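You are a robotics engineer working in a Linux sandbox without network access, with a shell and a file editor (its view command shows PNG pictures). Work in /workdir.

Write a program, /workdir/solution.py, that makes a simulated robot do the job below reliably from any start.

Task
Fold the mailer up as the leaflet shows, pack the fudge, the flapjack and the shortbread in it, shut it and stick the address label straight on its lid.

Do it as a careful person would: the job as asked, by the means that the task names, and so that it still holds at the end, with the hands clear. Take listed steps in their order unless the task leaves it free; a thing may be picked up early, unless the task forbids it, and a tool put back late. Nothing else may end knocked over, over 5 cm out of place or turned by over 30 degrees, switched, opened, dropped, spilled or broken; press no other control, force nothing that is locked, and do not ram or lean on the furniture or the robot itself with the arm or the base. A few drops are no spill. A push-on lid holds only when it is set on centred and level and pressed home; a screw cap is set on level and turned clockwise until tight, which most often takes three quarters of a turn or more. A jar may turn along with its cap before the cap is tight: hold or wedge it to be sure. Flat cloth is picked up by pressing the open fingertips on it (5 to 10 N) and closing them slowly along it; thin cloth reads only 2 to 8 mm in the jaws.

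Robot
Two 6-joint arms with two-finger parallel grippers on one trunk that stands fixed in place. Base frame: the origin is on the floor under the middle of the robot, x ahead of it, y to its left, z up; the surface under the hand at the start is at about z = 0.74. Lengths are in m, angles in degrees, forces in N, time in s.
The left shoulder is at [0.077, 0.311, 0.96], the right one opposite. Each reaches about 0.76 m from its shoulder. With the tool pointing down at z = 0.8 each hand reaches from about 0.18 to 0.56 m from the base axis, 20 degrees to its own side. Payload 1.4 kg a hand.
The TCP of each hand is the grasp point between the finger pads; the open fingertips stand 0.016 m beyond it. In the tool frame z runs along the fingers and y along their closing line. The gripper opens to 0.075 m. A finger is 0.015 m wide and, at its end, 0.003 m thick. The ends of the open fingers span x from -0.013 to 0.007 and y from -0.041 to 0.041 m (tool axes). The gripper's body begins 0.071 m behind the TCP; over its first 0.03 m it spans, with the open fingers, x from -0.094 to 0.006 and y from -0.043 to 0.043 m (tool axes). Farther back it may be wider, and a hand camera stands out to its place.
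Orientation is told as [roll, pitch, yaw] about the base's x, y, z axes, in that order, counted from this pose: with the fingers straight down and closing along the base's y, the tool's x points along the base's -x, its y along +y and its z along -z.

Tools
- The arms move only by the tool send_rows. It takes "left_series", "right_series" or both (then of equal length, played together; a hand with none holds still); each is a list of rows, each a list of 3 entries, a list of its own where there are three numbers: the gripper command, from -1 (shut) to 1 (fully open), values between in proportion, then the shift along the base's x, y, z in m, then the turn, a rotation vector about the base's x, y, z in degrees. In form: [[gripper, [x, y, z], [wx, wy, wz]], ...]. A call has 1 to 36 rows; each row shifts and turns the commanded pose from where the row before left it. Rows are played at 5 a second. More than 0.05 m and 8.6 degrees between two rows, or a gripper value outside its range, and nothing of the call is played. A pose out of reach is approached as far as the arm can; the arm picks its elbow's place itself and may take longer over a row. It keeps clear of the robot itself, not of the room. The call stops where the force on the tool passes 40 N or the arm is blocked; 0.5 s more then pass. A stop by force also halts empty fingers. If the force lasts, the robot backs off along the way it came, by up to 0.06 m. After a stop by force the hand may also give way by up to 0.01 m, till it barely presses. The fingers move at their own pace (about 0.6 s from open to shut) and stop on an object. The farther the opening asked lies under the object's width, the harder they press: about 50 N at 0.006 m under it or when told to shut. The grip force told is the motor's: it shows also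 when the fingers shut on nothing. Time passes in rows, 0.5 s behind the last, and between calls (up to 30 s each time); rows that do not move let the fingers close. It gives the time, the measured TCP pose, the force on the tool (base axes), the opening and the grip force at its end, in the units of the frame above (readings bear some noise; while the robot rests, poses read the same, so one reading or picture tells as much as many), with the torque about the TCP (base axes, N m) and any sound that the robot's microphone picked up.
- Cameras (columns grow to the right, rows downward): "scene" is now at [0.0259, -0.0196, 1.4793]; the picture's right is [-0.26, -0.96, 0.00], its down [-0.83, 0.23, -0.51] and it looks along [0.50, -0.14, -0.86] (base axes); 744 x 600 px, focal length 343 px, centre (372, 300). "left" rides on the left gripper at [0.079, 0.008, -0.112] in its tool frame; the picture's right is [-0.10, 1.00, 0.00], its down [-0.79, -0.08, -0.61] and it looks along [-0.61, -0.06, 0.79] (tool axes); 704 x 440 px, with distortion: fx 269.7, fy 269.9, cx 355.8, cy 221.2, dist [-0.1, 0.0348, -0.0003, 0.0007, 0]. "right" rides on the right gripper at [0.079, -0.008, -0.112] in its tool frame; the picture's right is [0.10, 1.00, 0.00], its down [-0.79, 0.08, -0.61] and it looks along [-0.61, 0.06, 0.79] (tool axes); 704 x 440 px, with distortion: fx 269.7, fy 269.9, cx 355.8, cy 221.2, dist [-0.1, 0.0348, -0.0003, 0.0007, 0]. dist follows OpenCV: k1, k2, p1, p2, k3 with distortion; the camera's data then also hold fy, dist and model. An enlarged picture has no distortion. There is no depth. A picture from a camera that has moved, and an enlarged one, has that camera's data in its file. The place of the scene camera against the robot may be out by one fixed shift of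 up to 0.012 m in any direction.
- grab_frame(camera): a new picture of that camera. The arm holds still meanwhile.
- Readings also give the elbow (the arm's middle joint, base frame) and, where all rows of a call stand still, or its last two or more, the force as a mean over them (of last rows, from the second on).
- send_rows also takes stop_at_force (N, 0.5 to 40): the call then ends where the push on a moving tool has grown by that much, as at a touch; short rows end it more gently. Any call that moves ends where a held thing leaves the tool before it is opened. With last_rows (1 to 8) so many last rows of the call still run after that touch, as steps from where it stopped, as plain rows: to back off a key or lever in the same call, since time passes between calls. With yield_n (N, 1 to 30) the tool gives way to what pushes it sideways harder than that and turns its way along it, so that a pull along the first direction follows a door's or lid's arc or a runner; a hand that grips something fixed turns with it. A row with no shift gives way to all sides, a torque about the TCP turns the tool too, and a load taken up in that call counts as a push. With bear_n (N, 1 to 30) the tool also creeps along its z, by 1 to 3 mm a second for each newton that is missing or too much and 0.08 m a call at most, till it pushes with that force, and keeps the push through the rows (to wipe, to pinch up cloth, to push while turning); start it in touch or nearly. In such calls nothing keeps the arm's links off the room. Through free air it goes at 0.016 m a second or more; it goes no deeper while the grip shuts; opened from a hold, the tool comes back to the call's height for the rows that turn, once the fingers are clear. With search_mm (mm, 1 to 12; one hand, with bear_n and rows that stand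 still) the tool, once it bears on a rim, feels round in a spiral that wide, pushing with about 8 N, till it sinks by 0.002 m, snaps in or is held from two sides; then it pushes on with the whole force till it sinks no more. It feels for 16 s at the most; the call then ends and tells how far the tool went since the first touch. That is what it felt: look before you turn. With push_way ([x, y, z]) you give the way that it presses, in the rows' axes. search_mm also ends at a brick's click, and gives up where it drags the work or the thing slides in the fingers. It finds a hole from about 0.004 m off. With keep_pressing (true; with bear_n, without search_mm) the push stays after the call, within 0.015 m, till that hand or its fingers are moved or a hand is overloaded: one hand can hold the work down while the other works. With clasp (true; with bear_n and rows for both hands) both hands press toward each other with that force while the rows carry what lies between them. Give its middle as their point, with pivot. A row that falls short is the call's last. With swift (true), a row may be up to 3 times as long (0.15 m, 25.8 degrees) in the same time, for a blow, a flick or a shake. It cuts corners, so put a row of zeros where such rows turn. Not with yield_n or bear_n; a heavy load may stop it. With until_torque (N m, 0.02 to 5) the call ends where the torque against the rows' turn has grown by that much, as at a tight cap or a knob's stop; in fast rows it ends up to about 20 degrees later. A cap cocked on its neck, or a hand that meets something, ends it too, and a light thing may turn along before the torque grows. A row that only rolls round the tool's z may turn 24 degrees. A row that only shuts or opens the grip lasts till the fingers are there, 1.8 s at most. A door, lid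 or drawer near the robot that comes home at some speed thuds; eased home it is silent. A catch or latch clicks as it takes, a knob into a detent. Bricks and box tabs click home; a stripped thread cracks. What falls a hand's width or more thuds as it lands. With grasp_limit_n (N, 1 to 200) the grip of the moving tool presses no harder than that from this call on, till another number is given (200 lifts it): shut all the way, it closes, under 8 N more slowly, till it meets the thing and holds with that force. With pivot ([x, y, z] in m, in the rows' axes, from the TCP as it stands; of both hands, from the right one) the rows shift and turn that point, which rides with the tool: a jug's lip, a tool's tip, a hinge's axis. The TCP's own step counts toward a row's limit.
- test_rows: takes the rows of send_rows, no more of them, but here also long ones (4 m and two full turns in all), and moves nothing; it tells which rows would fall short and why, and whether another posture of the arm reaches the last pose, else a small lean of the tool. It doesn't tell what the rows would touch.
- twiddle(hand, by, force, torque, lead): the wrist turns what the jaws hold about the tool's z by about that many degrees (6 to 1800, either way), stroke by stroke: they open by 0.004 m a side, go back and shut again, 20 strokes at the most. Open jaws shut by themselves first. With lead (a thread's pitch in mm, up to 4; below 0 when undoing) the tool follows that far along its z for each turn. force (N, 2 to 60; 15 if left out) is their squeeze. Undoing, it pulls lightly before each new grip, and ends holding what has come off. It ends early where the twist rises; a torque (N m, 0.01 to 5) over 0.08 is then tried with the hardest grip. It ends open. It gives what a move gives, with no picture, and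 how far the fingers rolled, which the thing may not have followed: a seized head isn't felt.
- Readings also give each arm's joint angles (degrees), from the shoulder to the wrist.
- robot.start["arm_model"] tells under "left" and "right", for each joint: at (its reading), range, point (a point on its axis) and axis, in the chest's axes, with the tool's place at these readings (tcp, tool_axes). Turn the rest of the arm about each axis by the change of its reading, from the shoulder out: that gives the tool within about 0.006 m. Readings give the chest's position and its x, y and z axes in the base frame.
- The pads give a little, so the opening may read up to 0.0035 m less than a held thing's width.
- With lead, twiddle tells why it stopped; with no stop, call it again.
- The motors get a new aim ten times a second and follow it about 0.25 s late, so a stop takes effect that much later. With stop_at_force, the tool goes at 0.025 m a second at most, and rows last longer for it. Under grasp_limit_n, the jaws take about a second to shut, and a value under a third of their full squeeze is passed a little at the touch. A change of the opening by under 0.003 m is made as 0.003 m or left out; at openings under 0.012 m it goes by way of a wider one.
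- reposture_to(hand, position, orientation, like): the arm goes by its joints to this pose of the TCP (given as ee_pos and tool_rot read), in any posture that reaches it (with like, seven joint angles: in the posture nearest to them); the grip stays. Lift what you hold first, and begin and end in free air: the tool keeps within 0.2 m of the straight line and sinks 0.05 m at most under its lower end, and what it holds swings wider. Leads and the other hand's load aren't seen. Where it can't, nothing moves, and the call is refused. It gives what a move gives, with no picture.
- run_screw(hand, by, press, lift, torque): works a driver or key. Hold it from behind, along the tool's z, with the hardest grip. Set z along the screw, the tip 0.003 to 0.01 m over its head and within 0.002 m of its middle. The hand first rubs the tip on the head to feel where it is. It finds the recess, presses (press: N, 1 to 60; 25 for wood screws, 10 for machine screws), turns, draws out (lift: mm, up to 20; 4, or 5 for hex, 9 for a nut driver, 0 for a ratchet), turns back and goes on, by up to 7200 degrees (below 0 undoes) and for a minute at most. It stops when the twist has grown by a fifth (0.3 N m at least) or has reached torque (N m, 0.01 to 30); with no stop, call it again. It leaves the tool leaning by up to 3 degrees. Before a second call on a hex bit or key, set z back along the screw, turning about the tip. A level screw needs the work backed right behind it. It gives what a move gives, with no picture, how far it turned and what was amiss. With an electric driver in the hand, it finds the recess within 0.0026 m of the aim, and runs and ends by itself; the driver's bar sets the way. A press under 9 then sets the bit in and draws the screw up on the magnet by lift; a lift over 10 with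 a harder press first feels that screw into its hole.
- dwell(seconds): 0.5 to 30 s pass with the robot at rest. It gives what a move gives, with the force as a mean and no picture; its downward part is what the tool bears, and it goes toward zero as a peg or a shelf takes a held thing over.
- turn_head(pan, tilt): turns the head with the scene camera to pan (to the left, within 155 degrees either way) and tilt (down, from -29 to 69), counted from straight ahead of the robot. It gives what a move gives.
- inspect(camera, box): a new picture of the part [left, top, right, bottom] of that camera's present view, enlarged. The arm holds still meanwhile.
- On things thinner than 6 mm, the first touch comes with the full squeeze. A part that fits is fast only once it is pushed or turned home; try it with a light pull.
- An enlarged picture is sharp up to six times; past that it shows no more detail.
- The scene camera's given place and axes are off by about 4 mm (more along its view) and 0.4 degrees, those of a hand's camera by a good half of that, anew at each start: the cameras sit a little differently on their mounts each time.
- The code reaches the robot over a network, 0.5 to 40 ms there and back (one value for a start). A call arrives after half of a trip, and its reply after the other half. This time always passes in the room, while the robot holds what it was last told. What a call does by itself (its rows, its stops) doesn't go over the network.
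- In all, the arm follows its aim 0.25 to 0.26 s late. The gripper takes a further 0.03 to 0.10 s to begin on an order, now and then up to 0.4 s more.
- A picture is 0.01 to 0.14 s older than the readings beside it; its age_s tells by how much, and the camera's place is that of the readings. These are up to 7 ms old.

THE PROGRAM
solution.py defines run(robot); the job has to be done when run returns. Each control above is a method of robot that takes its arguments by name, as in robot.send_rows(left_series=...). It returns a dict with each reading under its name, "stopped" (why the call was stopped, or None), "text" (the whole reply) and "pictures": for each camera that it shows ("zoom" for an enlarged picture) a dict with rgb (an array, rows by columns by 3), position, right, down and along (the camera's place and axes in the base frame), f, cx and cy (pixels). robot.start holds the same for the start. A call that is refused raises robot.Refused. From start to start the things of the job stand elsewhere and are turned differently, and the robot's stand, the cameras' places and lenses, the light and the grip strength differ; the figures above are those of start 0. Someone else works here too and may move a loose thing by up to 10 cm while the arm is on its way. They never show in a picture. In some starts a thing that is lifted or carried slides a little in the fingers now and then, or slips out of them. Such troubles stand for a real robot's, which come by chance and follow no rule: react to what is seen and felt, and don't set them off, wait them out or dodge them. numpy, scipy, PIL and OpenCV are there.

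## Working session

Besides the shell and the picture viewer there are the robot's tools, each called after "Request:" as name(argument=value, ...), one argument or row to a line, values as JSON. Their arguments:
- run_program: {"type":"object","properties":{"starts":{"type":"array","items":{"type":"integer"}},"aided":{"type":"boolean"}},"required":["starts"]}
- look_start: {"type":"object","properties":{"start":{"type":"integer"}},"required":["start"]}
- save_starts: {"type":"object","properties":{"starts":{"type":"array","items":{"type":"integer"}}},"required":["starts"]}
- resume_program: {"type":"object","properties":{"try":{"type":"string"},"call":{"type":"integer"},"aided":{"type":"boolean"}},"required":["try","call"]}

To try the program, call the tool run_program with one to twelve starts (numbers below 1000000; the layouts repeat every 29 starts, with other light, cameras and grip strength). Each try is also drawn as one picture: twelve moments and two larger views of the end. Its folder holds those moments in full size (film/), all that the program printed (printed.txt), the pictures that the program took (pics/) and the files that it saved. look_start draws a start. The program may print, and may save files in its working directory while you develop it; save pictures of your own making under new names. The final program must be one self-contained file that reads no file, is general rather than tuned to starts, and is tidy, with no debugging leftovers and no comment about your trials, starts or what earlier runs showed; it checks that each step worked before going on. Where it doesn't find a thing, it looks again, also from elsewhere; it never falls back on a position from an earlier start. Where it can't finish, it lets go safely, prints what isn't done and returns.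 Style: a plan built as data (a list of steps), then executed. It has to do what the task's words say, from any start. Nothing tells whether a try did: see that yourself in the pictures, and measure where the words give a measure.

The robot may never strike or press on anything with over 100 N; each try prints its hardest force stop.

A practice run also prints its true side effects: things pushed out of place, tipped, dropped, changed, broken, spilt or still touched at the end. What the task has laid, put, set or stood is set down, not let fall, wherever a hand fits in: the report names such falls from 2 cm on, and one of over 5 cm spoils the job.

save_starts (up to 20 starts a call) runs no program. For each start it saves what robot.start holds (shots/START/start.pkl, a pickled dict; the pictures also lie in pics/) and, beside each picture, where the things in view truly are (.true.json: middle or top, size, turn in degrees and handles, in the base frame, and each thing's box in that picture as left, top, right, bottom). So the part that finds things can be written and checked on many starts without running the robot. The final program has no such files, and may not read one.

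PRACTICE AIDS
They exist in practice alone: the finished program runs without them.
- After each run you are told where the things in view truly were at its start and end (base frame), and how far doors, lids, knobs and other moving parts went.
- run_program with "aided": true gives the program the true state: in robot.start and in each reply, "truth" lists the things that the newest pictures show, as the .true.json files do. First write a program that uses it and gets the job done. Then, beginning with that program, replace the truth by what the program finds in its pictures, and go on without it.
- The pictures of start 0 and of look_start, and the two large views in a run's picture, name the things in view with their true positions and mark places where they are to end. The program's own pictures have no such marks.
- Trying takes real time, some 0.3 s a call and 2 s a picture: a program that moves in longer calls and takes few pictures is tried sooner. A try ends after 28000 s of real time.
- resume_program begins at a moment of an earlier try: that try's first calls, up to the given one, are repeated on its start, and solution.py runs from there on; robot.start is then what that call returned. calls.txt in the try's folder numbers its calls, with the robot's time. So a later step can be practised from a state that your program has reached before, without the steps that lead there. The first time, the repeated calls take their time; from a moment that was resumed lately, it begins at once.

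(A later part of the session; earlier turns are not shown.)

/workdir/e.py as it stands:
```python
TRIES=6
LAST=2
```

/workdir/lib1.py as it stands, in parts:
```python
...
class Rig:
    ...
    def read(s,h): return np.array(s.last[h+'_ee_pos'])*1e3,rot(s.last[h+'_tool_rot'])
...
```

Request:
run_program(
  starts=[263,266,264,270],
  aided=true,
)

```text
start 263: the program ran to its end; ended at 98 s after 73 calls; force stops 0; side effects: bakes box front is still touched; picture: runs/124_start263/film.png
truly, at the start (base frame, m): mailer middle [0.441, -0.147, 0.741], turned -88.0 degrees; fudge middle [0.406, 0.218, 0.756], turned -101.0 degrees; mailer inside top [0.445, -0.147, 0.743], turned -88.0 degrees; flapjack middle [0.493, 0.206, 0.756], turned -98.0 degrees; shortbread middle [0.579, 0.194, 0.756], turned -95.0 degrees; address label middle [0.461, -0.51, 0.815], turned -57.0 degrees; mailer front wall middle [0.346, -0.15, 0.741], turned to 0.0 degrees (shut 90.0, open 0.0); mailer right front ear middle [0.351, -0.273, 0.741], turned to -0.0 degrees (shut 90.0, open 0.0); mailer left front ear middle [0.342, -0.028, 0.741], turned to -0.0 degrees (shut 90.0, open 0.0); orange t-shirt middle [0.42, 0.411, 0.751], its own corners (two of the hem, then the upper outer ends) [[0.54, 0.435, 0.753], [0.538, 0.37, 0.749], [0.452, 0.341, 0.749], [0.453, 0.484, 0.751]], the middle of its top edge [0.546, 0.414, 0.748], 27% lying open; mailer right outer wall middle [0.446, -0.28, 0.741], turned to 0.0 degrees (shut 90.0, open 0.0); mailer left outer wall middle [0.437, -0.014, 0.741], turned to 0.0 degrees (shut 90.0, open 0.0); mailer right wall top middle [0.447, -0.318, 0.741], turned to 0.0 degrees (shut 90.0, open 0.0); mailer back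 wall middle [0.537, -0.144, 0.741], turned to -0.0 degrees (shut 90.0, open 0.0); mailer left wall top middle [0.435, 0.024, 0.741], turned to 0.0 degrees (shut 90.0, open 0.0); mailer right inner wall middle [0.449, -0.355, 0.741], turned to 0.0 degrees (shut 90.0, open 0.0)
truly, at the end (base frame, m): mailer middle [0.363, -0.102, 0.744], turned -89.0 degrees; fudge middle [0.406, 0.218, 0.756], turned -101.0 degrees; mailer inside top [0.367, -0.102, 0.745], turned -89.0 degrees; flapjack middle [0.493, 0.206, 0.756], turned -98.0 degrees; shortbread middle [0.579, 0.194, 0.756], turned -95.0 degrees; address label middle [0.461, -0.51, 0.815], turned -57.0 degrees; mailer right front ear middle [0.302, -0.226, 0.779], turned to 0.1 degrees (shut 90.0, open 0.0); mailer front wall middle [0.301, -0.103, 0.78], turned to 86.3 degrees (shut 90.0, open 0.0); mailer right outer wall middle [0.365, -0.235, 0.744], turned to 0.2 degrees (shut 90.0, open 0.0); mailer right wall top middle [0.366, -0.273, 0.745], turned to -0.2 degrees (shut 90.0, open 0.0); mailer right inner wall middle [0.366, -0.311, 0.745], turned to -0.1 degrees (shut 90.0, open 0.0); mailer right back ear middle [0.46, -0.224, 0.743], turned to 0.2 degrees (shut 90.0, open 0.0); mailer back wall middle [0.459, -0.101, 0.742], turned to 1.7 degrees (shut 90.0, open 0.0); mailer left front ear middle [0.299, 0.019, 0.778], turned to 0.1 degrees (shut 90.0, open 0.0); mailer left outer wall middle [0.362, 0.031, 0.743], turned to 0.3 degrees (shut 90.0, open 0.0); mailer left back ear middle [0.456, 0.021, 0.742], turned to 0.3 degrees (shut 90.0, open 0.0)
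truly, parts that move: mailer front wall turns from 90 (shut) to 0 (open) degrees: 0 at the start, 0 to 88.1 on the way, 86.3 at the end; mailer right front ear turns from 90 (shut) to 0 (open) degrees: -0 at the start, -0 to 0.1 on the way, 0.1 at the end; mailer left front ear turns from 90 (shut) to 0 (open) degrees: -0 at the start, -0 to 0.1 on the way, 0.1 at the end; mailer right outer wall turns from 90 (shut) to 0 (open) degrees: 0 at the start, 0 to 0.7 on the way, 0.2 at the end; mailer left outer wall turns from 90 (shut) to 0 (open) degrees: 0 at the start, 0 to 0.3 on the way, 0.3 at the end; mailer right wall top turns from 90 (shut) to 0 (open) degrees: 0 at the start, -0.2 to 0 on the way, -0.2 at the end; mailer back wall turns from 90 (shut) to 0 (open) degrees: -0 at the start, -0.2 to 1.7 on the way, 1.7 at the end; mailer left wall top turns from 90 (shut) to 0 (open) degrees: 0 at the start, 0 to 0 on the way, -0 at the end

start 266: the program ran to its end; ended at 86 s after 67 calls; force stops 0; side effects: bakes box front is still touched; picture: runs/124_start266/film.png
truly, at the start (base frame, m): mailer middle [0.383, -0.176, 0.741], turned -106.0 degrees; fudge middle [0.341, 0.196, 0.756], turned -85.0 degrees; mailer inside top [0.387, -0.177, 0.743], turned -106.0 degrees; flapjack middle [0.428, 0.209, 0.756], turned -82.0 degrees; shortbread middle [0.514, 0.221, 0.756], turned -79.0 degrees; address label middle [0.402, -0.502, 0.815], turned -90.0 degrees; mailer front wall middle [0.291, -0.15, 0.741], turned to 0.0 degrees (shut 90.0, open 0.0); mailer left front ear middle [0.326, -0.032, 0.741], turned to -0.0 degrees (shut 90.0, open 0.0); mailer right front ear middle [0.258, -0.268, 0.741], turned to -0.0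 degrees (shut 90.0, open 0.0); mailer right outer wall middle [0.347, -0.304, 0.741], turned to 0.0 degrees (shut 90.0, open 0.0); mailer left inner wall middle [0.44, 0.024, 0.741], turned to 0.0 degrees (shut 90.0, open 0.0); mailer back wall middle [0.476, -0.203, 0.741], turned to -0.0 degrees (shut 90.0, open 0.0); mailer left wall top middle [0.43, -0.012, 0.741], turned to 0.0 degrees (shut 90.0, open 0.0); mailer left outer wall middle [0.42, -0.048, 0.741], turned to 0.0 degrees (shut 90.0, open 0.0); mailer right wall top middle [0.336, -0.34, 0.741], turned to 0.0 degrees (shut 90.0, open 0.0); home bakes board middle [0.428, 0.209, 0.744], turned -82.0 degrees
truly, at the end (base frame, m): mailer middle [0.365, -0.136, 0.745], turned -93.0 degrees; fudge middle [0.341, 0.196, 0.756], turned -85.0 degrees; mailer inside top [0.369, -0.136, 0.746], turned -93.0 degrees; flapjack middle [0.428, 0.209, 0.756], turned -82.0 degrees; shortbread middle [0.514, 0.221, 0.756], turned -79.0 degrees; address label middle [0.402, -0.502, 0.815], turned -90.0 degrees; mailer right front ear middle [0.296, -0.256, 0.781], turned to 0.1 degrees (shut 90.0, open 0.0); mailer front wall middle [0.302, -0.133, 0.781], turned to 85.5 degrees (shut 90.0, open 0.0); mailer right outer wall middle [0.358, -0.269, 0.746], turned to 0.2 degrees (shut 90.0, open 0.0); mailer right wall top middle [0.357, -0.307, 0.747], turned to -0.2 degrees (shut 90.0, open 0.0); mailer right inner wall middle [0.355, -0.344, 0.747], turned to -0.2 degrees (shut 90.0, open 0.0); mailer right back ear middle [0.454, -0.263, 0.744], turned to 0.1 degrees (shut 90.0, open 0.0); mailer back wall middle [0.461, -0.141, 0.742], turned to 1.9 degrees (shut 90.0, open 0.0); mailer left front ear middle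 [0.307, -0.011, 0.779], turned to 0.0 degrees (shut 90.0, open 0.0); mailer left outer wall middle [0.371, -0.003, 0.744], turned to 0.6 degrees (shut 90.0, open 0.0); orange t-shirt middle [0.32, 0.411, 0.751], its own corners (two of the hem, then the upper outer ends) [[0.44, 0.435, 0.753], [0.438, 0.37, 0.749], [0.352, 0.341, 0.749], [0.353, 0.484, 0.751]], the middle of its top edge [0.446, 0.414, 0.748], 27% lying open
truly, parts that move: mailer front wall turns from 90 (shut) to 0 (open) degrees: 0 at the start, 0 to 90.3 on the way, 85.5 at the end; mailer left front ear turns from 90 (shut) to 0 (open) degrees: -0 at the start, -0 to -0 on the way, 0 at the end; mailer right front ear turns from 90 (shut) to 0 (open) degrees: -0 at the start, -0 to 0.1 on the way, 0.1 at the end; mailer right outer wall turns from 90 (shut) to 0 (open) degrees: 0 at the start, 0 to 0.7 on the way, 0.2 at the end; mailer left inner wall turns from 90 (shut) to 0 (open) degrees: 0 at the start, 0 to 0 on the way, 0 at the end; mailer back wall turns from 90 (shut) to 0 (open) degrees: -0 at the start, -0.1 to 1.9 on the way, 1.9 at the end; mailer left wall top turns from 90 (shut) to 0 (open) degrees: 0 at the start, -0.1 to 0 on the way, -0.1 at the end; mailer left outer wall turns from 90 (shut) to 0 (open) degrees: 0 at the start, 0 to 0.6 on the way, 0.6 at the end

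start 264: the program ran to its end; ended at 108 s after 76 calls; force stops 0; side effects: bakes box front is still touched; picture: runs/124_start264/film.png
truly, at the start (base frame, m): mailer middle [0.343, -0.025, 0.741], turned -63.0 degrees; fudge middle [0.314, 0.377, 0.756], turned -116.0 degrees; mailer inside top [0.346, -0.023, 0.743], turned -63.0 degrees; flapjack middle [0.394, 0.344, 0.756], turned -113.0 degrees; shortbread middle [0.475, 0.311, 0.756], turned -110.0 degrees; address label middle [0.383, -0.383, 0.815], turned -89.0 degrees; mailer front wall middle [0.257, -0.068, 0.741], turned to 0.0 degrees (shut 90.0, open 0.0); mailer left inner wall middle [0.249, 0.161, 0.741], turned to 0.0 degrees (shut 90.0, open 0.0); mailer left back ear middle [0.372, 0.127, 0.741], turned to 0.0 degrees (shut 90.0, open 0.0); mailer left wall top middle [0.266, 0.128, 0.741], turned to 0.0 degrees (shut 90.0, open 0.0); mailer right front ear middle [0.313, -0.177, 0.741], turned to -0.0 degrees (shut 90.0, open 0.0); mailer left front ear middle [0.203, 0.042, 0.741], turned to -0.0 degrees (shut 90.0, open 0.0); mailer left outer wall middle [0.283, 0.094, 0.741], turned to 0.0 degrees (shut 90.0, open 0.0); home bakes board middle [0.394, 0.344, 0.744], turned -113.0 degrees; mailer left lid wing middle [0.463, 0.162, 0.741], turned to 0.0 degrees (shut 90.0, open 0.0); mailer right outer wall middle [0.402, -0.143, 0.741], turned to 0.0 degrees (shut 90.0, open 0.0)
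truly, at the end (base frame, m): mailer middle [0.375, -0.05, 0.744], turned -88.0 degrees; fudge middle [0.314, 0.377, 0.756], turned -116.0 degrees; mailer inside top [0.379, -0.05, 0.745], turned -88.0 degrees; flapjack middle [0.394, 0.344, 0.756], turned -113.0 degrees; shortbread middle [0.475, 0.311, 0.756], turned -110.0 degrees; address label middle [0.383, -0.383, 0.815], turned -89.0 degrees; mailer right front ear middle [0.315, -0.174, 0.778], turned to 0.1 degrees (shut 90.0, open 0.0); mailer front wall middle [0.312, -0.052, 0.78], turned to 86.3 degrees (shut 90.0, open 0.0); mailer right outer wall middle [0.378, -0.183, 0.743], turned to 0.4 degrees (shut 90.0, open 0.0); mailer right wall top middle [0.379, -0.221, 0.743], turned to -0.1 degrees (shut 90.0, open 0.0); mailer right inner wall middle [0.38, -0.258, 0.743], turned to -0.1 degrees (shut 90.0, open 0.0); mailer right back ear middle [0.472, -0.17, 0.742], turned to 0.4 degrees (shut 90.0, open 0.0); mailer back wall middle [0.471, -0.047, 0.742], turned to 1.7 degrees (shut 90.0, open 0.0); mailer left front ear middle [0.309, 0.071, 0.78], turned to 0.1 degrees (shut 90.0, open 0.0); mailer left outer wall middle [0.371, 0.083, 0.745], turned to 0.0 degrees (shut 90.0, open 0.0); home bakes board middle [0.394, 0.344, 0.744], turned -113.0 degrees
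truly, parts that move: mailer front wall turns from 90 (shut) to 0 (open) degrees: 0 at the start, -0.1 to 97.8 on the way, 86.3 at the end; mailer left inner wall turns from 90 (shut) to 0 (open) degrees: 0 at the start, 0 to 0 on the way, 0 at the end; mailer left back ear turns from 90 (shut) to 0 (open) degrees: 0 at the start, 0 to 0.2 on the way, 0.2 at the end; mailer left wall top turns from 90 (shut) to 0 (open) degrees: 0 at the start, 0 to 0 on the way, 0 at the end; mailer right front ear turns from 90 (shut) to 0 (open) degrees: -0 at the start, -0 to 0.1 on the way, 0.1 at the end; mailer left front ear turns from 90 (shut) to 0 (open) degrees: -0 at the start, -0 to 0.1 on the way, 0.1 at the end; mailer left outer wall turns from 90 (shut) to 0 (open) degrees: 0 at the start, 0 to 0.3 on the way, 0 at the end; mailer left lid wing turns from 90 (shut) to 0 (open) degrees: 0 at the start, 0 to 0 on the way, 0 at the end

start 270: the program ran to its end; ended at 103 s after 79 calls; force stops 0; side effects: bakes box front is still touched; picture: runs/124_start270/film.png
truly, at the start (base frame, m): mailer middle [0.391, -0.034, 0.741], turned -115.0 degrees; fudge middle [0.369, 0.288, 0.756], turned -83.0 degrees; mailer inside top [0.395, -0.036, 0.743], turned -115.0 degrees; flapjack middle [0.454, 0.304, 0.756], turned -80.0 degrees; shortbread middle [0.54, 0.319, 0.756], turned -77.0 degrees; address label middle [0.441, -0.409, 0.815], turned -95.0 degrees; mailer right front ear middle [0.253, -0.104, 0.741], turned to -0.0 degrees (shut 90.0, open 0.0); mailer right outer wall middle [0.334, -0.154, 0.741], turned to 0.0 degrees (shut 90.0, open 0.0); mailer front wall middle [0.305, 0.007, 0.741], turned to 0.0 degrees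 (shut 90.0, open 0.0); mailer right wall top middle [0.318, -0.188, 0.741], turned to 0.0 degrees (shut 90.0, open 0.0); mailer right inner wall middle [0.302, -0.222, 0.741], turned to 0.0 degrees (shut 90.0, open 0.0); mailer right back ear middle [0.424, -0.185, 0.741], turned to 0.0 degrees (shut 90.0, open 0.0); mailer back wall middle [0.478, -0.075, 0.741], turned to -0.0 degrees (shut 90.0, open 0.0); orange t-shirt middle [0.37, 0.511, 0.751], its own corners (two of the hem, then the upper outer ends) [[0.49, 0.535, 0.753], [0.488, 0.47, 0.749], [0.402, 0.441, 0.749], [0.403, 0.584, 0.751]], the middle of its top edge [0.495, 0.514, 0.748], 27% lying open; mailer left front ear middle [0.358, 0.117, 0.741], turned to -0.0 degrees (shut 90.0, open 0.0); mailer left outer wall middle [0.448, 0.086, 0.741], turned to 0.0 degrees (shut 90.0, open 0.0)
truly, at the end (base frame, m): mailer middle [0.373, -0.061, 0.745], turned -91.0 degrees; fudge middle [0.369, 0.288, 0.756], turned -83.0 degrees; mailer inside top [0.377, -0.061, 0.746], turned -91.0 degrees; flapjack middle [0.454, 0.304, 0.756], turned -80.0 degrees; shortbread middle [0.54, 0.319, 0.756], turned -77.0 degrees; address label middle [0.441, -0.409, 0.815], turned -95.0 degrees; mailer right front ear middle [0.309, -0.182, 0.782], turned to 0.5 degrees (shut 90.0, open 0.0); mailer front wall middle [0.31, -0.06, 0.781], turned to 85.9 degrees (shut 90.0, open 0.0); mailer right outer wall middle [0.371, -0.194, 0.748], turned to 0.1 degrees (shut 90.0, open 0.0); mailer right wall top middle [0.371, -0.232, 0.749], turned to -0.1 degrees (shut 90.0, open 0.0); mailer right inner wall middle [0.37, -0.269, 0.75], turned to -0.1 degrees (shut 90.0, open 0.0); mailer right back ear middle [0.466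, -0.185, 0.746], turned to 0.2 degrees (shut 90.0, open 0.0); mailer back wall middle [0.469, -0.063, 0.744], turned to 1.2 degrees (shut 90.0, open 0.0); mailer left front ear middle [0.312, 0.063, 0.777], turned to 0.0 degrees (shut 90.0, open 0.0); mailer left outer wall middle [0.375, 0.072, 0.743], turned to 1.3 degrees (shut 90.0, open 0.0); mailer left back ear middle [0.469, 0.06, 0.742], turned to 1.4 degrees (shut 90.0, open 0.0)
truly, parts that move: mailer right front ear turns from 90 (shut) to 0 (open) degrees: -0 at the start, -0 to 0.5 on the way, 0.5 at the end; mailer right outer wall turns from 90 (shut) to 0 (open) degrees: 0 at the start, 0 to 0.4 on the way, 0.1 at the end; mailer front wall turns from 90 (shut) to 0 (open) degrees: 0 at the start, 0 to 94.3 on the way, 85.9 at the end; mailer right wall top turns from 90 (shut) to 0 (open) degrees: 0 at the start, -0.1 to 0 on the way, -0.1 at the end; mailer right inner wall turns from 90 (shut) to 0 (open) degrees: 0 at the start, -0.1 to 0 on the way, -0.1 at the end; mailer right back ear turns from 90 (shut) to 0 (open) degrees: 0 at the start, 0 to 0.2 on the way, 0.2 at the end; mailer back wall turns from 90 (shut) to 0 (open) degrees: -0 at the start, -0.1 to 1.2 on the way, 1.2 at the end; mailer left front ear turns from 90 (shut) to 0 (open) degrees: -0 at the start, -0 to -0 on the way, 0 at the end
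```

```bash
cd /workdir && for s in 263 266 264 270; do echo $s; ./lz 124_start$s '/grip_front|!!/' 170; done; printf 'TRIES=6\n' > e.py; cat src/a_arm.py src/b_vis.py src/c_rig.py src/d_job.py > final_v3.py; cp final_v3.py solution.py; python3 -m pyflakes solution.py 2>&1 | head; python3 -c "import ast;ast.parse(open('solution.py').read())"; sed -n '/def grip_front/,/def hold_front/p' src/d_job.py
```

```text
263
70 92s grip_front:1074 r [-0.6 1. 3.3] F[-1 1 4] w74.5/0 M(396 -147 1|-90) front=34
71 95s grip_front:1075 r [-6.5 20.1 14.5] F[ 0 -1 10] w2.2/50 M(416 -145 0|-90) 
72 96s grip_front:1080 r [-2.6 4.1 3.1] F[ 1 4 -1] w2.0/50 M(418 -143 2|-90 t1) 
266
64 80s grip_front:1074 r [-0.1 -0.2 2.1] F[0 0 2] w75.0/0 M(379 -174 1|-106) front=46
65 84s grip_front:1075 r [-5.9 14.3 8.3] F[ 0 -2 6] w2.1/54 M(394 -177 0|-107) 
66 84s grip_front:1080 r [-2.1 3.4 1.9] F[ 1 6 -3] w2.1/54 M(396 -177 1|-106 t1) 
264
73 101s grip_front:1074 r [1.8 2. 1.8] F[-1 4 2] w75.0/0 M(378 -2 1|-63) front=49
74 105s grip_front:1075 r [-1.7 5.6 9.6] F[ 0 -3 5] w2.2/55 M(381 1 0|-63) 
75 105s grip_front:1080 r [-0.5 0.8 1. ] F[1 4 0] w2.2/56 M(381 1 0|-63) 
270
73 92s grip_front:1074 r [1.5 0.8 2.7] F[-1 1 4] w74.9/0 M(386 -32 1|-115) front=47
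74 96s grip_front:1075 r [-9.1 3.1 13.3] F[ 3 -3 8] w3.2/8 M(394 -27 0|-117) 
78 100s grip_front:1080 r [-4.3 3.5 2.8] F[ 1 0 -3] w2.1/54 M(397 -24 2|-116 t1) 
python3.13: No module named pyflakes
    def grip_front(self, hand, x, z, lean):
        """Sets one fingertip in the front crease and closes the other on the wall, which stands it upright."""
        def pinch(*how):
            return self.wall_pinch(hand, x, z, lean, *how)

        wide, rise = (30, 0) if self.rolled else (OPEN, 12)     # a slanting wall's edge sticks to the finger and lifts it
        closing = [pinch(width).moved(np.interp(width, (14, 28, 52), (0, rise, 0)) * Z) for width in np.arange(wide - 12, 8, -7)]
        self.forget_trim(hand)
        self.move({hand: [pinch(wide, 5).moved((130 - z) * Z), pinch(wide, 5).moved((80 - z) * Z)]})
        self.move({hand: [pinch(wide, 5), *closing, pinch(0)]}, step=25, rest=2, grasp_limit_n=200)
        self.box['front'] = 93.
        self.attach(hand, 'front')
        self.box['front'] = 90.
        self.check_card('the front wall', hand)
        self.move({hand: [self.carry(hand)]})

    def release_front(self, hand):
        """Opens the outer finger only, so that the wall springs back without moving the mailer, and lifts the hand."""
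        inner = self.aim(hand).about(finger(hand, CARD))._replace(force=np.zeros(3))
        self.box['front'] = (46., 84., 89.)[len(self.rolled)]
        self.grips.pop(hand, None)
        widths = np.arange(13, 30 if self.rolled else OPEN, 8)
        self.move({hand: [inner.moved(min(width / 8, 5) * Y, width=width, at=finger(hand, width)) for width in widths]}, rest=1)
        self.move({hand: [self.aim(hand).moved(V(SIDE[hand] * 20, 0, 105 - inner.point[2]))]})

    def hold_front(self, hand, lean=32):
```

Request:
run_program(
  starts=[273,274,275,276,277,278,279,280,281,282,283,284],
  aided=false,
)

```text
start 273: the program ran to its end; ended at 688 s after 403 calls; force stops 0; side effects: none; picture: runs/125_start273/film.png
truly, at the start (base frame, m): mailer middle [0.43, -0.02, 0.741], turned -58.0 degrees; fudge middle [0.382, 0.293, 0.756], turned -93.0 degrees; mailer inside top [0.433, -0.017, 0.743], turned -58.0 degrees; flapjack middle [0.469, 0.293, 0.756], turned -90.0 degrees; shortbread middle [0.556, 0.293, 0.756], turned -87.0 degrees; address label middle [0.423, -0.392, 0.815], turned -103.0 degrees; label feeder middle [0.46, -0.401, 0.777], turned -103.0 degrees; orange t-shirt middle [0.371, 0.511, 0.751], its own corners (two of the hem, then the upper outer ends) [[0.49, 0.535, 0.753], [0.488, 0.47, 0.749], [0.402, 0.441, 0.749], [0.403, 0.584, 0.751]], the middle of its top edge [0.496, 0.514, 0.748], 27% lying open; mailer right front ear middle [0.414, -0.174, 0.741], turned to -0.0 degrees (shut 90.0, open 0.0); home bakes board middle [0.469, 0.293, 0.744], turned -90.0 degrees; mailer right inner wall middle [0.539, -0.197, 0.741], turned to 0.0 degrees (shut 90.0, open 0.0); mailer left inner wall middle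 [0.32, 0.157, 0.741], turned to 0.0 degrees (shut 90.0, open 0.0); mailer right wall top middle [0.519, -0.165, 0.741], turned to 0.0 degrees (shut 90.0, open 0.0)
truly, at the end (base frame, m): mailer middle [0.45, -0.033, 0.741], turned -90.0 degrees; mailer inside top [0.454, -0.033, 0.743], turned -90.0 degrees; shortbread middle [0.449, -0.034, 0.751], turned 0.0 degrees; address label middle [0.452, -0.057, 0.81], turned -88.0 degrees; label feeder middle [0.46, -0.401, 0.777], turned -103.0 degrees; orange t-shirt middle [0.371, 0.511, 0.751], its own corners (two of the hem, then the upper outer ends) [[0.49, 0.535, 0.753], [0.488, 0.47, 0.749], [0.402, 0.441, 0.749], [0.403, 0.584, 0.751]], the middle of its top edge [0.496, 0.514, 0.748], 27% lying open; home bakes board middle [0.469, 0.293, 0.744], turned -90.0 degrees; mailer right wall top middle [0.449, -0.128, 0.811], turned to 83.2 degrees (shut 90.0, open 0.0); mailer right front ear middle [0.415, -0.128, 0.775], turned to 89.6 degrees (shut 90.0, open 0.0); mailer right outer wall middle [0.449, -0.131, 0.776], turned to 89.7 degrees (shut 90.0, open 0.0); mailer right inner wall middle [0.45, -0.125, 0.777], turned to 97.1 degrees (shut 90.0, open 0.0); mailer right lid wing middle [0.45, -0.121, 0.782], turned to 88.1 degrees (shut 90.0, open 0.0); mailer left wall top middle [0.451, 0.062, 0.811], turned to 86.3 degrees (shut 90.0, open 0.0); mailer left front ear middle [0.416, 0.062, 0.775], turned to 89.5 degrees (shut 90.0, open 0.0); mailer left outer wall middle [0.451, 0.066, 0.776], turned to 89.7 degrees (shut 90.0, open 0.0); mailer left inner wall middle [0.451, 0.059, 0.777], turned to 94.0 degrees (shut 90.0, open 0.0)
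truly, parts that move: mailer right front ear turns from 90 (shut) to 0 (open) degrees: -0 at the start, -0 to 144.3 on the way, 89.6 at the end; mailer right inner wall turns from 90 (shut) to 0 (open) degrees: 0 at the start, -0.1 to 110.5 on the way, 97.1 at the end; mailer left inner wall turns from 90 (shut) to 0 (open) degrees: 0 at the start, 0 to 111.3 on the way, 94 at the end; mailer right wall top turns from 90 (shut) to 0 (open) degrees: 0 at the start, -0.1 to 99.1 on the way, 83.2 at the end; mailer left wall top turns from 90 (shut) to 0 (open) degrees: 0 at the start, 0 to 99.4 on the way, 86.3 at the end; mailer left back ear turns from 90 (shut) to 0 (open) degrees: 0 at the start, -49.1 to 160.5 on the way, 89.6 at the end; mailer left outer wall turns from 90 (shut) to 0 (open) degrees: 0 at the start, -1.7 to 90.3 on the way, 89.7 at the end; mailer front wall turns from 90 (shut) to 0 (open) degrees: 0 at the start, -36.8 to 93.3 on the way, 89.3 at the end
Trying to pack the fudge: the fudge is not firmly in the jaws.
The label lies 2.0 degrees off straight.
The mailer is folded, packed, shut and labelled.

start 274: the program ran to its end; ended at 679 s after 393 calls; force stops 0; side effects: none; picture: runs/125_start274/film.png
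truly, at the start (base frame, m): mailer middle [0.42, -0.096, 0.741], turned -61.0 degrees; fudge middle [0.394, 0.278, 0.756], turned -87.0 degrees; mailer inside top [0.424, -0.094, 0.743], turned -61.0 degrees; flapjack middle [0.48, 0.288, 0.756], turned -84.0 degrees; shortbread middle [0.567, 0.297, 0.756], turned -81.0 degrees; address label middle [0.411, -0.391, 0.815], turned -116.0 degrees; mailer front wall middle [0.336, -0.142, 0.741], turned to 0.0 degrees (shut 90.0, open 0.0); mailer left front ear middle [0.278, -0.034, 0.741], turned to -0.0 degrees (shut 90.0, open 0.0); mailer left outer wall middle [0.356, 0.021, 0.741], turned to 0.0 degrees (shut 90.0, open 0.0); mailer left wall top middle [0.338, 0.054, 0.741], turned to 0.0 degrees (shut 90.0, open 0.0); mailer right front ear middle [0.396, -0.249, 0.741], turned to -0.0 degrees (shut 90.0, open 0.0); mailer left inner wall middle [0.32, 0.086, 0.741], turned to 0.0 degrees (shut 90.0, open 0.0); orange t-shirt middle [0.371, 0.511, 0.751], its own corners (two of the hem, then the upper outer ends) [[0.49, 0.535, 0.753], [0.488, 0.47, 0.749], [0.402, 0.441, 0.749], [0.403, 0.584, 0.751]], the middle of its top edge [0.496, 0.514, 0.748], 27% lying open; mailer back wall middle [0.504, -0.05, 0.741], turned to -0.0 degrees (shut 90.0, open 0.0); mailer left back ear middle [0.444, 0.057, 0.741], turned to 0.0 degrees (shut 90.0, open 0.0); mailer right outer wall middle [0.484, -0.213, 0.741], turned to 0.0 degrees (shut 90.0, open 0.0)
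truly, at the end (base frame, m): mailer middle [0.464, -0.025, 0.741], turned -90.0 degrees; shortbread middle [0.47, -0.03, 0.751], turned 1.0 degrees; address label middle [0.462, -0.045, 0.81], turned -90.0 degrees; label feeder middle [0.446, -0.408, 0.777], turned -116.0 degrees; orange t-shirt middle [0.371, 0.511, 0.751], its own corners (two of the hem, then the upper outer ends) [[0.49, 0.535, 0.753], [0.488, 0.47, 0.749], [0.402, 0.441, 0.749], [0.403, 0.584, 0.751]], the middle of its top edge [0.496, 0.514, 0.748], 27% lying open; home bakes board middle [0.48, 0.288, 0.744], turned -84.0 degrees; mailer right wall top middle [0.464, -0.12, 0.811], turned to 84.0 degrees (shut 90.0, open 0.0); mailer right front ear middle [0.43, -0.12, 0.775], turned to 89.6 degrees (shut 90.0, open 0.0); mailer right outer wall middle [0.464, -0.124, 0.776], turned to 89.7 degrees (shut 90.0, open 0.0); mailer right inner wall middle [0.464, -0.117, 0.777], turned to 96.4 degrees (shut 90.0, open 0.0); mailer right lid wing middle [0.465, -0.113, 0.782], turned to 88.1 degrees (shut 90.0, open 0.0); mailer left wall top middle [0.464, 0.07, 0.811], turned to 87.2 degrees (shut 90.0, open 0.0); mailer left front ear middle [0.429, 0.07, 0.775], turned to 89.5 degrees (shut 90.0, open 0.0); mailer left outer wall middle [0.464, 0.074, 0.776], turned to 89.6 degrees (shut 90.0, open 0.0); mailer left inner wall middle [0.464, 0.066, 0.777], turned to 92.2 degrees (shut 90.0, open 0.0); mailer left lid wing middle [0.464, 0.062, 0.782], turned to 89.1 degrees (shut 90.0, open 0.0)
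truly, parts that move: mailer front wall turns from 90 (shut) to 0 (open) degrees: 0 at the start, -37.2 to 99 on the way, 89.3 at the end; mailer left front ear turns from 90 (shut) to 0 (open) degrees: -0 at the start, -0 to 141.2 on the way, 89.5 at the end; mailer left outer wall turns from 90 (shut) to 0 (open) degrees: 0 at the start, -1.4 to 90.3 on the way, 89.6 at the end; mailer left wall top turns from 90 (shut) to 0 (open) degrees: 0 at the start, 0 to 99 on the way, 87.2 at the end; mailer right front ear turns from 90 (shut) to 0 (open) degrees: -0 at the start, -0 to 139.9 on the way, 89.6 at the end; mailer left inner wall turns from 90 (shut) to 0 (open) degrees: 0 at the start, 0 to 109.5 on the way, 92.2 at the end; mailer back wall turns from 90 (shut) to 0 (open) degrees: -0 at the start, -0.1 to 151.4 on the way, 91.1 at the end; mailer left back ear turns from 90 (shut) to 0 (open) degrees: 0 at the start, -49.6 to 159 on the way, 89.6 at the end
The label lies 1.3 degrees off straight.
The mailer is folded, packed, shut and labelled.

start 275: the program ran to its end; ended at 663 s after 387 calls; force stops 0; side effects: none; picture: runs/125_start275/film.png
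truly, at the start (base frame, m): mailer middle [0.387, -0.096, 0.741], turned -108.0 degrees; fudge middle [0.481, 0.236, 0.756], turned 91.0 degrees; mailer inside top [0.39, -0.097, 0.743], turned -108.0 degrees; flapjack middle [0.394, 0.23, 0.756], turned 94.0 degrees; shortbread middle [0.308, 0.223, 0.756], turned 97.0 degrees; address label middle [0.4, -0.49, 0.815], turned -102.0 degrees; mailer left front ear middle [0.334, 0.05, 0.741], turned to -0.0 degrees (shut 90.0, open 0.0); mailer front wall middle [0.295, -0.067, 0.741], turned to 0.0 degrees (shut 90.0, open 0.0); mailer right front ear middle [0.259, -0.184, 0.741], turned to -0.0 degrees (shut 90.0, open 0.0); mailer right outer wall middle [0.346, -0.223, 0.741], turned to 0.0 degrees (shut 90.0, open 0.0); mailer left wall top middle [0.439, 0.067, 0.741], turned to 0.0 degrees (shut 90.0, open 0.0); mailer left outer wall middle [0.427, 0.031, 0.741], turned to 0.0 degrees (shut 90.0, open 0.0); mailer right wall top middle [0.334, -0.259, 0.741], turned to 0.0 degrees (shut 90.0, open 0.0); mailer left inner wall middle [0.45, 0.102, 0.741], turned to 0.0 degrees (shut 90.0, open 0.0); mailer back wall middle [0.478, -0.125, 0.741], turned to -0.0 degrees (shut 90.0, open 0.0); home bakes board middle [0.394, 0.23, 0.744], turned 94.0 degrees
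truly, at the end (base frame, m): mailer middle [0.45, -0.017, 0.741], turned -87.0 degrees; shortbread middle [0.45, -0.019, 0.751], turned -177.0 degrees; address label middle [0.451, -0.043, 0.81], turned -86.0 degrees; orange t-shirt middle [0.37, 0.411, 0.751], its own corners (two of the hem, then the upper outer ends) [[0.49, 0.435, 0.753], [0.488, 0.37, 0.749], [0.402, 0.341, 0.749], [0.403, 0.484, 0.751]], the middle of its top edge [0.496, 0.414, 0.748], 27% lying open; label feeder middle [0.438, -0.498, 0.777], turned -102.0 degrees; home bakes board middle [0.394, 0.229, 0.744], turned 94.0 degrees; mailer right wall top middle [0.455, -0.112, 0.81], turned to 91.0 degrees (shut 90.0, open 0.0); mailer right front ear middle [0.42, -0.114, 0.775], turned to 89.5 degrees (shut 90.0, open 0.0); mailer right outer wall middle [0.455, -0.116, 0.776], turned to 89.6 degrees (shut 90.0, open 0.0); mailer right lid wing middle [0.455, -0.105, 0.782], turned to 88.1 degrees (shut 90.0, open 0.0); mailer right inner wall middle [0.455, -0.109, 0.776], turned to 89.4 degrees (shut 90.0, open 0.0); mailer left wall top middle [0.445, 0.078, 0.811], turned to 83.9 degrees (shut 90.0, open 0.0); mailer left front ear middle [0.411, 0.076, 0.775], turned to 89.6 degrees (shut 90.0, open 0.0); mailer left outer wall middle [0.445, 0.081, 0.776], turned to 89.7 degrees (shut 90.0, open 0.0); mailer left inner wall middle [0.446, 0.074, 0.777], turned to 96.0 degrees (shut 90.0, open 0.0); mailer left lid wing middle [0.447, 0.07, 0.782], turned to 88.6 degrees (shut 90.0, open 0.0)
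truly, parts that move: mailer left front ear turns from 90 (shut) to 0 (open) degrees: -0 at the start, -0 to 136.1 on the way, 89.6 at the end; mailer front wall turns from 90 (shut) to 0 (open) degrees: 0 at the start, -36.5 to 100.4 on the way, 89.2 at the end; mailer right front ear turns from 90 (shut) to 0 (open) degrees: -0 at the start, -0 to 139.9 on the way, 89.5 at the end; mailer right outer wall turns from 90 (shut) to 0 (open) degrees: 0 at the start, -1.8 to 90.4 on the way, 89.6 at the end; mailer left wall top turns from 90 (shut) to 0 (open) degrees: 0 at the start, -0.1 to 99.5 on the way, 83.9 at the end; mailer left outer wall turns from 90 (shut) to 0 (open) degrees: 0 at the start, -1.8 to 90.4 on the way, 89.7 at the end; mailer right wall top turns from 90 (shut) to 0 (open) degrees: 0 at the start, 0 to 99.3 on the way, 91 at the end; mailer left inner wall turns from 90 (shut) to 0 (open) degrees: 0 at the start, -0.1 to 109.7 on the way, 96 at the end
The label lies 1.1 degrees off straight.
The mailer is folded, packed, shut and labelled.

start 276: the program ran to its end; ended at 702 s after 413 calls; force stops 0; side effects: none; picture: runs/125_start276/film.png
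truly, at the start (base frame, m): mailer middle [0.335, -0.14, 0.741], turned -68.0 degrees; fudge middle [0.307, 0.24, 0.756], turned -99.0 degrees; mailer inside top [0.339, -0.138, 0.743], turned -68.0 degrees; flapjack middle [0.394, 0.231, 0.756], turned -96.0 degrees; shortbread middle [0.48, 0.221, 0.756], turned -93.0 degrees; address label middle [0.329, -0.49, 0.815], turned -80.0 degrees; mailer left inner wall middle [0.257, 0.053, 0.741], turned to 0.0 degrees (shut 90.0, open 0.0); mailer left wall top middle [0.271, 0.019, 0.741], turned to 0.0 degrees (shut 90.0, open 0.0); mailer front wall middle [0.247, -0.175, 0.741], turned to 0.0 degrees (shut 90.0, open 0.0); mailer left back ear middle [0.377, 0.01, 0.741], turned to 0.0 degrees (shut 90.0, open 0.0); mailer left outer wall middle [0.286, -0.016, 0.741], turned to 0.0 degrees (shut 90.0, open 0.0); home bakes board middle [0.394, 0.231, 0.744], turned -96.0 degrees; mailer left front ear middle [0.202, -0.061, 0.741], turned to -0.0 degrees (shut 90.0, open 0.0); mailer back wall middle [0.425, -0.103, 0.741], turned to -0.0 degrees (shut 90.0, open 0.0); mailer left lid wing middle [0.47, 0.037, 0.741], turned to 0.0 degrees (shut 90.0, open 0.0); mailer right outer wall middle [0.385, -0.263, 0.741], turned to 0.0 degrees (shut 90.0, open 0.0)
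truly, at the end (base frame, m): mailer middle [0.441, -0.041, 0.741], turned -93.0 degrees; mailer inside top [0.445, -0.041, 0.743], turned -93.0 degrees; shortbread middle [0.445, -0.042, 0.751], turned -3.0 degrees; address label middle [0.437, -0.063, 0.81], turned -95.0 degrees; orange t-shirt middle [0.321, 0.461, 0.751], its own corners (two of the hem, then the upper outer ends) [[0.44, 0.485, 0.753], [0.438, 0.42, 0.749], [0.352, 0.391, 0.749], [0.353, 0.534, 0.751]], the middle of its top edge [0.446, 0.464, 0.748], 27% lying open; label feeder middle [0.367, -0.483, 0.777], turned -80.0 degrees; home bakes board middle [0.394, 0.231, 0.744], turned -96.0 degrees; mailer right wall top middle [0.436, -0.136, 0.81], turned to 91.7 degrees (shut 90.0, open 0.0); mailer right front ear middle [0.402, -0.134, 0.775], turned to 89.5 degrees (shut 90.0, open 0.0); mailer right outer wall middle [0.436, -0.14, 0.776], turned to 89.6 degrees (shut 90.0, open 0.0); mailer right lid wing middle [0.437, -0.129, 0.782], turned to 88.2 degrees (shut 90.0, open 0.0); mailer right inner wall middle [0.436, -0.133, 0.776], turned to 88.6 degrees (shut 90.0, open 0.0); mailer left wall top middle [0.446, 0.054, 0.811], turned to 87.1 degrees (shut 90.0, open 0.0); mailer left front ear middle [0.412, 0.056, 0.775], turned to 89.5 degrees (shut 90.0, open 0.0); mailer left outer wall middle [0.446, 0.057, 0.776], turned to 89.6 degrees (shut 90.0, open 0.0); mailer front wall middle [0.379, -0.038, 0.776], turned to 89.2 degrees (shut 90.0, open 0.0)
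truly, parts that move: mailer left inner wall turns from 90 (shut) to 0 (open) degrees: 0 at the start, 0 to 109.8 on the way, 93 at the end; mailer left wall top turns from 90 (shut) to 0 (open) degrees: 0 at the start, 0 to 99.2 on the way, 87.1 at the end; mailer front wall turns from 90 (shut) to 0 (open) degrees: 0 at the start, -39.5 to 91.5 on the way, 89.2 at the end; mailer left back ear turns from 90 (shut) to 0 (open) degrees: 0 at the start, -48.6 to 159.7 on the way, 89.6 at the end; mailer left outer wall turns from 90 (shut) to 0 (open) degrees: 0 at the start, -2.2 to 90.3 on the way, 89.6 at the end; mailer left front ear turns from 90 (shut) to 0 (open) degrees: -0 at the start, -0 to 137.2 on the way, 89.5 at the end; mailer back wall turns from 90 (shut) to 0 (open) degrees: -0 at the start, -0.5 to 150.8 on the way, 91.1 at the end; mailer left lid wing turns from 90 (shut) to 0 (open) degrees: 0 at the start, 0 to 91.2 on the way, 88.4 at the end
The label lies 1.5 degrees off straight.
The mailer is folded, packed, shut and labelled.

start 277: the program ran to its end; ended at 726 s after 413 calls; force stops 0; side effects: none; picture: runs/125_start277/film.png
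truly, at the start (base frame, m): mailer middle [0.325, 0.014, 0.741], turned -120.0 degrees; fudge middle [0.275, 0.421, 0.756], turned -94.0 degrees; mailer inside top [0.329, 0.012, 0.743], turned -120.0 degrees; flapjack middle [0.362, 0.419, 0.756], turned -91.0 degrees; shortbread middle [0.449, 0.417, 0.756], turned -88.0 degrees; address label middle [0.327, -0.28, 0.815], turned -55.0 degrees; mailer right outer wall middle [0.259, -0.102, 0.741], turned to 0.0 degrees (shut 90.0, open 0.0); mailer right front ear middle [0.182, -0.045, 0.741], turned to -0.0 degrees (shut 90.0, open 0.0); mailer front wall middle [0.243, 0.061, 0.741], turned to 0.0 degrees (shut 90.0, open 0.0); mailer right wall top middle [0.24, -0.134, 0.741], turned to 0.0 degrees (shut 90.0, open 0.0); mailer right back ear middle [0.346, -0.14, 0.741], turned to 0.0 degrees (shut 90.0, open 0.0); mailer back wall middle [0.409, -0.035, 0.741], turned to -0.0 degrees (shut 90.0, open 0.0); mailer right inner wall middle [0.221, -0.167, 0.741], turned to 0.0 degrees (shut 90.0, open 0.0); mailer left front ear middle [0.305, 0.167, 0.741], turned to -0.0 degrees (shut 90.0, open 0.0); mailer left outer wall middle [0.392, 0.129, 0.741], turned to 0.0 degrees (shut 90.0, open 0.0); label feeder middle [0.358, -0.258, 0.777], turned -55.0 degrees
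truly, at the end (base frame, m): mailer middle [0.455, -0.026, 0.741], turned -90.0 degrees; shortbread middle [0.455, -0.026, 0.751], turned -179.0 degrees; address label middle [0.457, -0.047, 0.81], turned -90.0 degrees; label feeder middle [0.358, -0.258, 0.777], turned -55.0 degrees; home bakes board middle [0.362, 0.419, 0.744], turned -91.0 degrees; mailer right wall top middle [0.455, -0.121, 0.811], turned to 85.7 degrees (shut 90.0, open 0.0); mailer right front ear middle [0.421, -0.121, 0.775], turned to 89.5 degrees (shut 90.0, open 0.0); orange t-shirt middle [0.271, 0.611, 0.751], its own corners (two of the hem, then the upper outer ends) [[0.39, 0.635, 0.753], [0.388, 0.57, 0.749], [0.302, 0.541, 0.749], [0.303, 0.684, 0.751]], the middle of its top edge [0.396, 0.614, 0.748], 27% lying open; mailer right outer wall middle [0.455, -0.124, 0.776], turned to 89.7 degrees (shut 90.0, open 0.0); mailer right inner wall middle [0.455, -0.118, 0.777], turned to 94.7 degrees (shut 90.0, open 0.0); mailer right lid wing middle [0.456, -0.114, 0.782], turned to 88.1 degrees (shut 90.0, open 0.0); mailer left wall top middle [0.454, 0.069, 0.811], turned to 82.5 degrees (shut 90.0, open 0.0); mailer left front ear middle [0.42, 0.069, 0.775], turned to 89.6 degrees (shut 90.0, open 0.0); mailer left outer wall middle [0.454, 0.073, 0.776], turned to 89.7 degrees (shut 90.0, open 0.0); mailer left inner wall middle [0.454, 0.066, 0.777], turned to 97.4 degrees (shut 90.0, open 0.0); mailer left lid wing middle [0.455, 0.062, 0.782], turned to 88.6 degrees (shut 90.0, open 0.0)
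truly, parts that move: mailer right outer wall turns from 90 (shut) to 0 (open) degrees: 0 at the start, -1.7 to 90.3 on the way, 89.7 at the end; mailer right front ear turns from 90 (shut) to 0 (open) degrees: -0 at the start, -0 to 139.1 on the way, 89.5 at the end; mailer front wall turns from 90 (shut) to 0 (open) degrees: 0 at the start, -37.1 to 97.6 on the way, 89.3 at the end; mailer right wall top turns from 90 (shut) to 0 (open) degrees: 0 at the start, -0.1 to 99.4 on the way, 85.7 at the end; mailer right back ear turns from 90 (shut) to 0 (open) degrees: 0 at the start, -23.3 to 160.4 on the way, 89.6 at the end; mailer back wall turns from 90 (shut) to 0 (open) degrees: -0 at the start, -0.1 to 152 on the way, 91.1 at the end; mailer right inner wall turns from 90 (shut) to 0 (open) degrees: 0 at the start, 0 to 107.4 on the way, 94.7 at the end; mailer left front ear turns from 90 (shut) to 0 (open) degrees: -0 at the start, -0 to 136.6 on the way, 89.6 at the end
The label lies 0.6 degrees off straight.
The mailer is folded, packed, shut and labelled.

start 278: the program ran to its end; ended at 684 s after 400 calls; force stops 0; side effects: none; picture: runs/125_start278/film.png
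truly, at the start (base frame, m): mailer middle [0.357, 0.038, 0.741], turned -105.0 degrees; fudge middle [0.573, 0.343, 0.756], turned 74.0 degrees; mailer inside top [0.361, 0.037, 0.743], turned -105.0 degrees; flapjack middle [0.488, 0.363, 0.756], turned 77.0 degrees; shortbread middle [0.403, 0.382, 0.756], turned 80.0 degrees; address label middle [0.39, -0.333, 0.815], turned -91.0 degrees; orange t-shirt middle [0.321, 0.561, 0.751], its own corners (two of the hem, then the upper outer ends) [[0.44, 0.585, 0.753], [0.438, 0.52, 0.749], [0.352, 0.491, 0.749], [0.353, 0.634, 0.751]], the middle of its top edge [0.446, 0.564, 0.748], 27% lying open; mailer right front ear middle [0.234, -0.056, 0.741], turned to -0.0 degrees (shut 90.0, open 0.0); mailer right outer wall middle [0.323, -0.09, 0.741], turned to 0.0 degrees (shut 90.0, open 0.0); mailer right wall top middle [0.313, -0.127, 0.741], turned to 0.0 degrees (shut 90.0, open 0.0); mailer right inner wall middle [0.303, -0.163, 0.741], turned to 0.0 degrees (shut 90.0, open 0.0); mailer front wall middle [0.265, 0.063, 0.741], turned to 0.0 degrees (shut 90.0, open 0.0); mailer right back ear middle [0.417, -0.105, 0.741], turned to 0.0 degrees (shut 90.0, open 0.0); mailer back wall middle [0.45, 0.013, 0.741], turned to -0.0 degrees (shut 90.0, open 0.0); mailer left front ear middle [0.298, 0.181, 0.741], turned to -0.0 degrees (shut 90.0, open 0.0); mailer right lid wing middle [0.512, -0.121, 0.741], turned to 0.0 degrees (shut 90.0, open 0.0)
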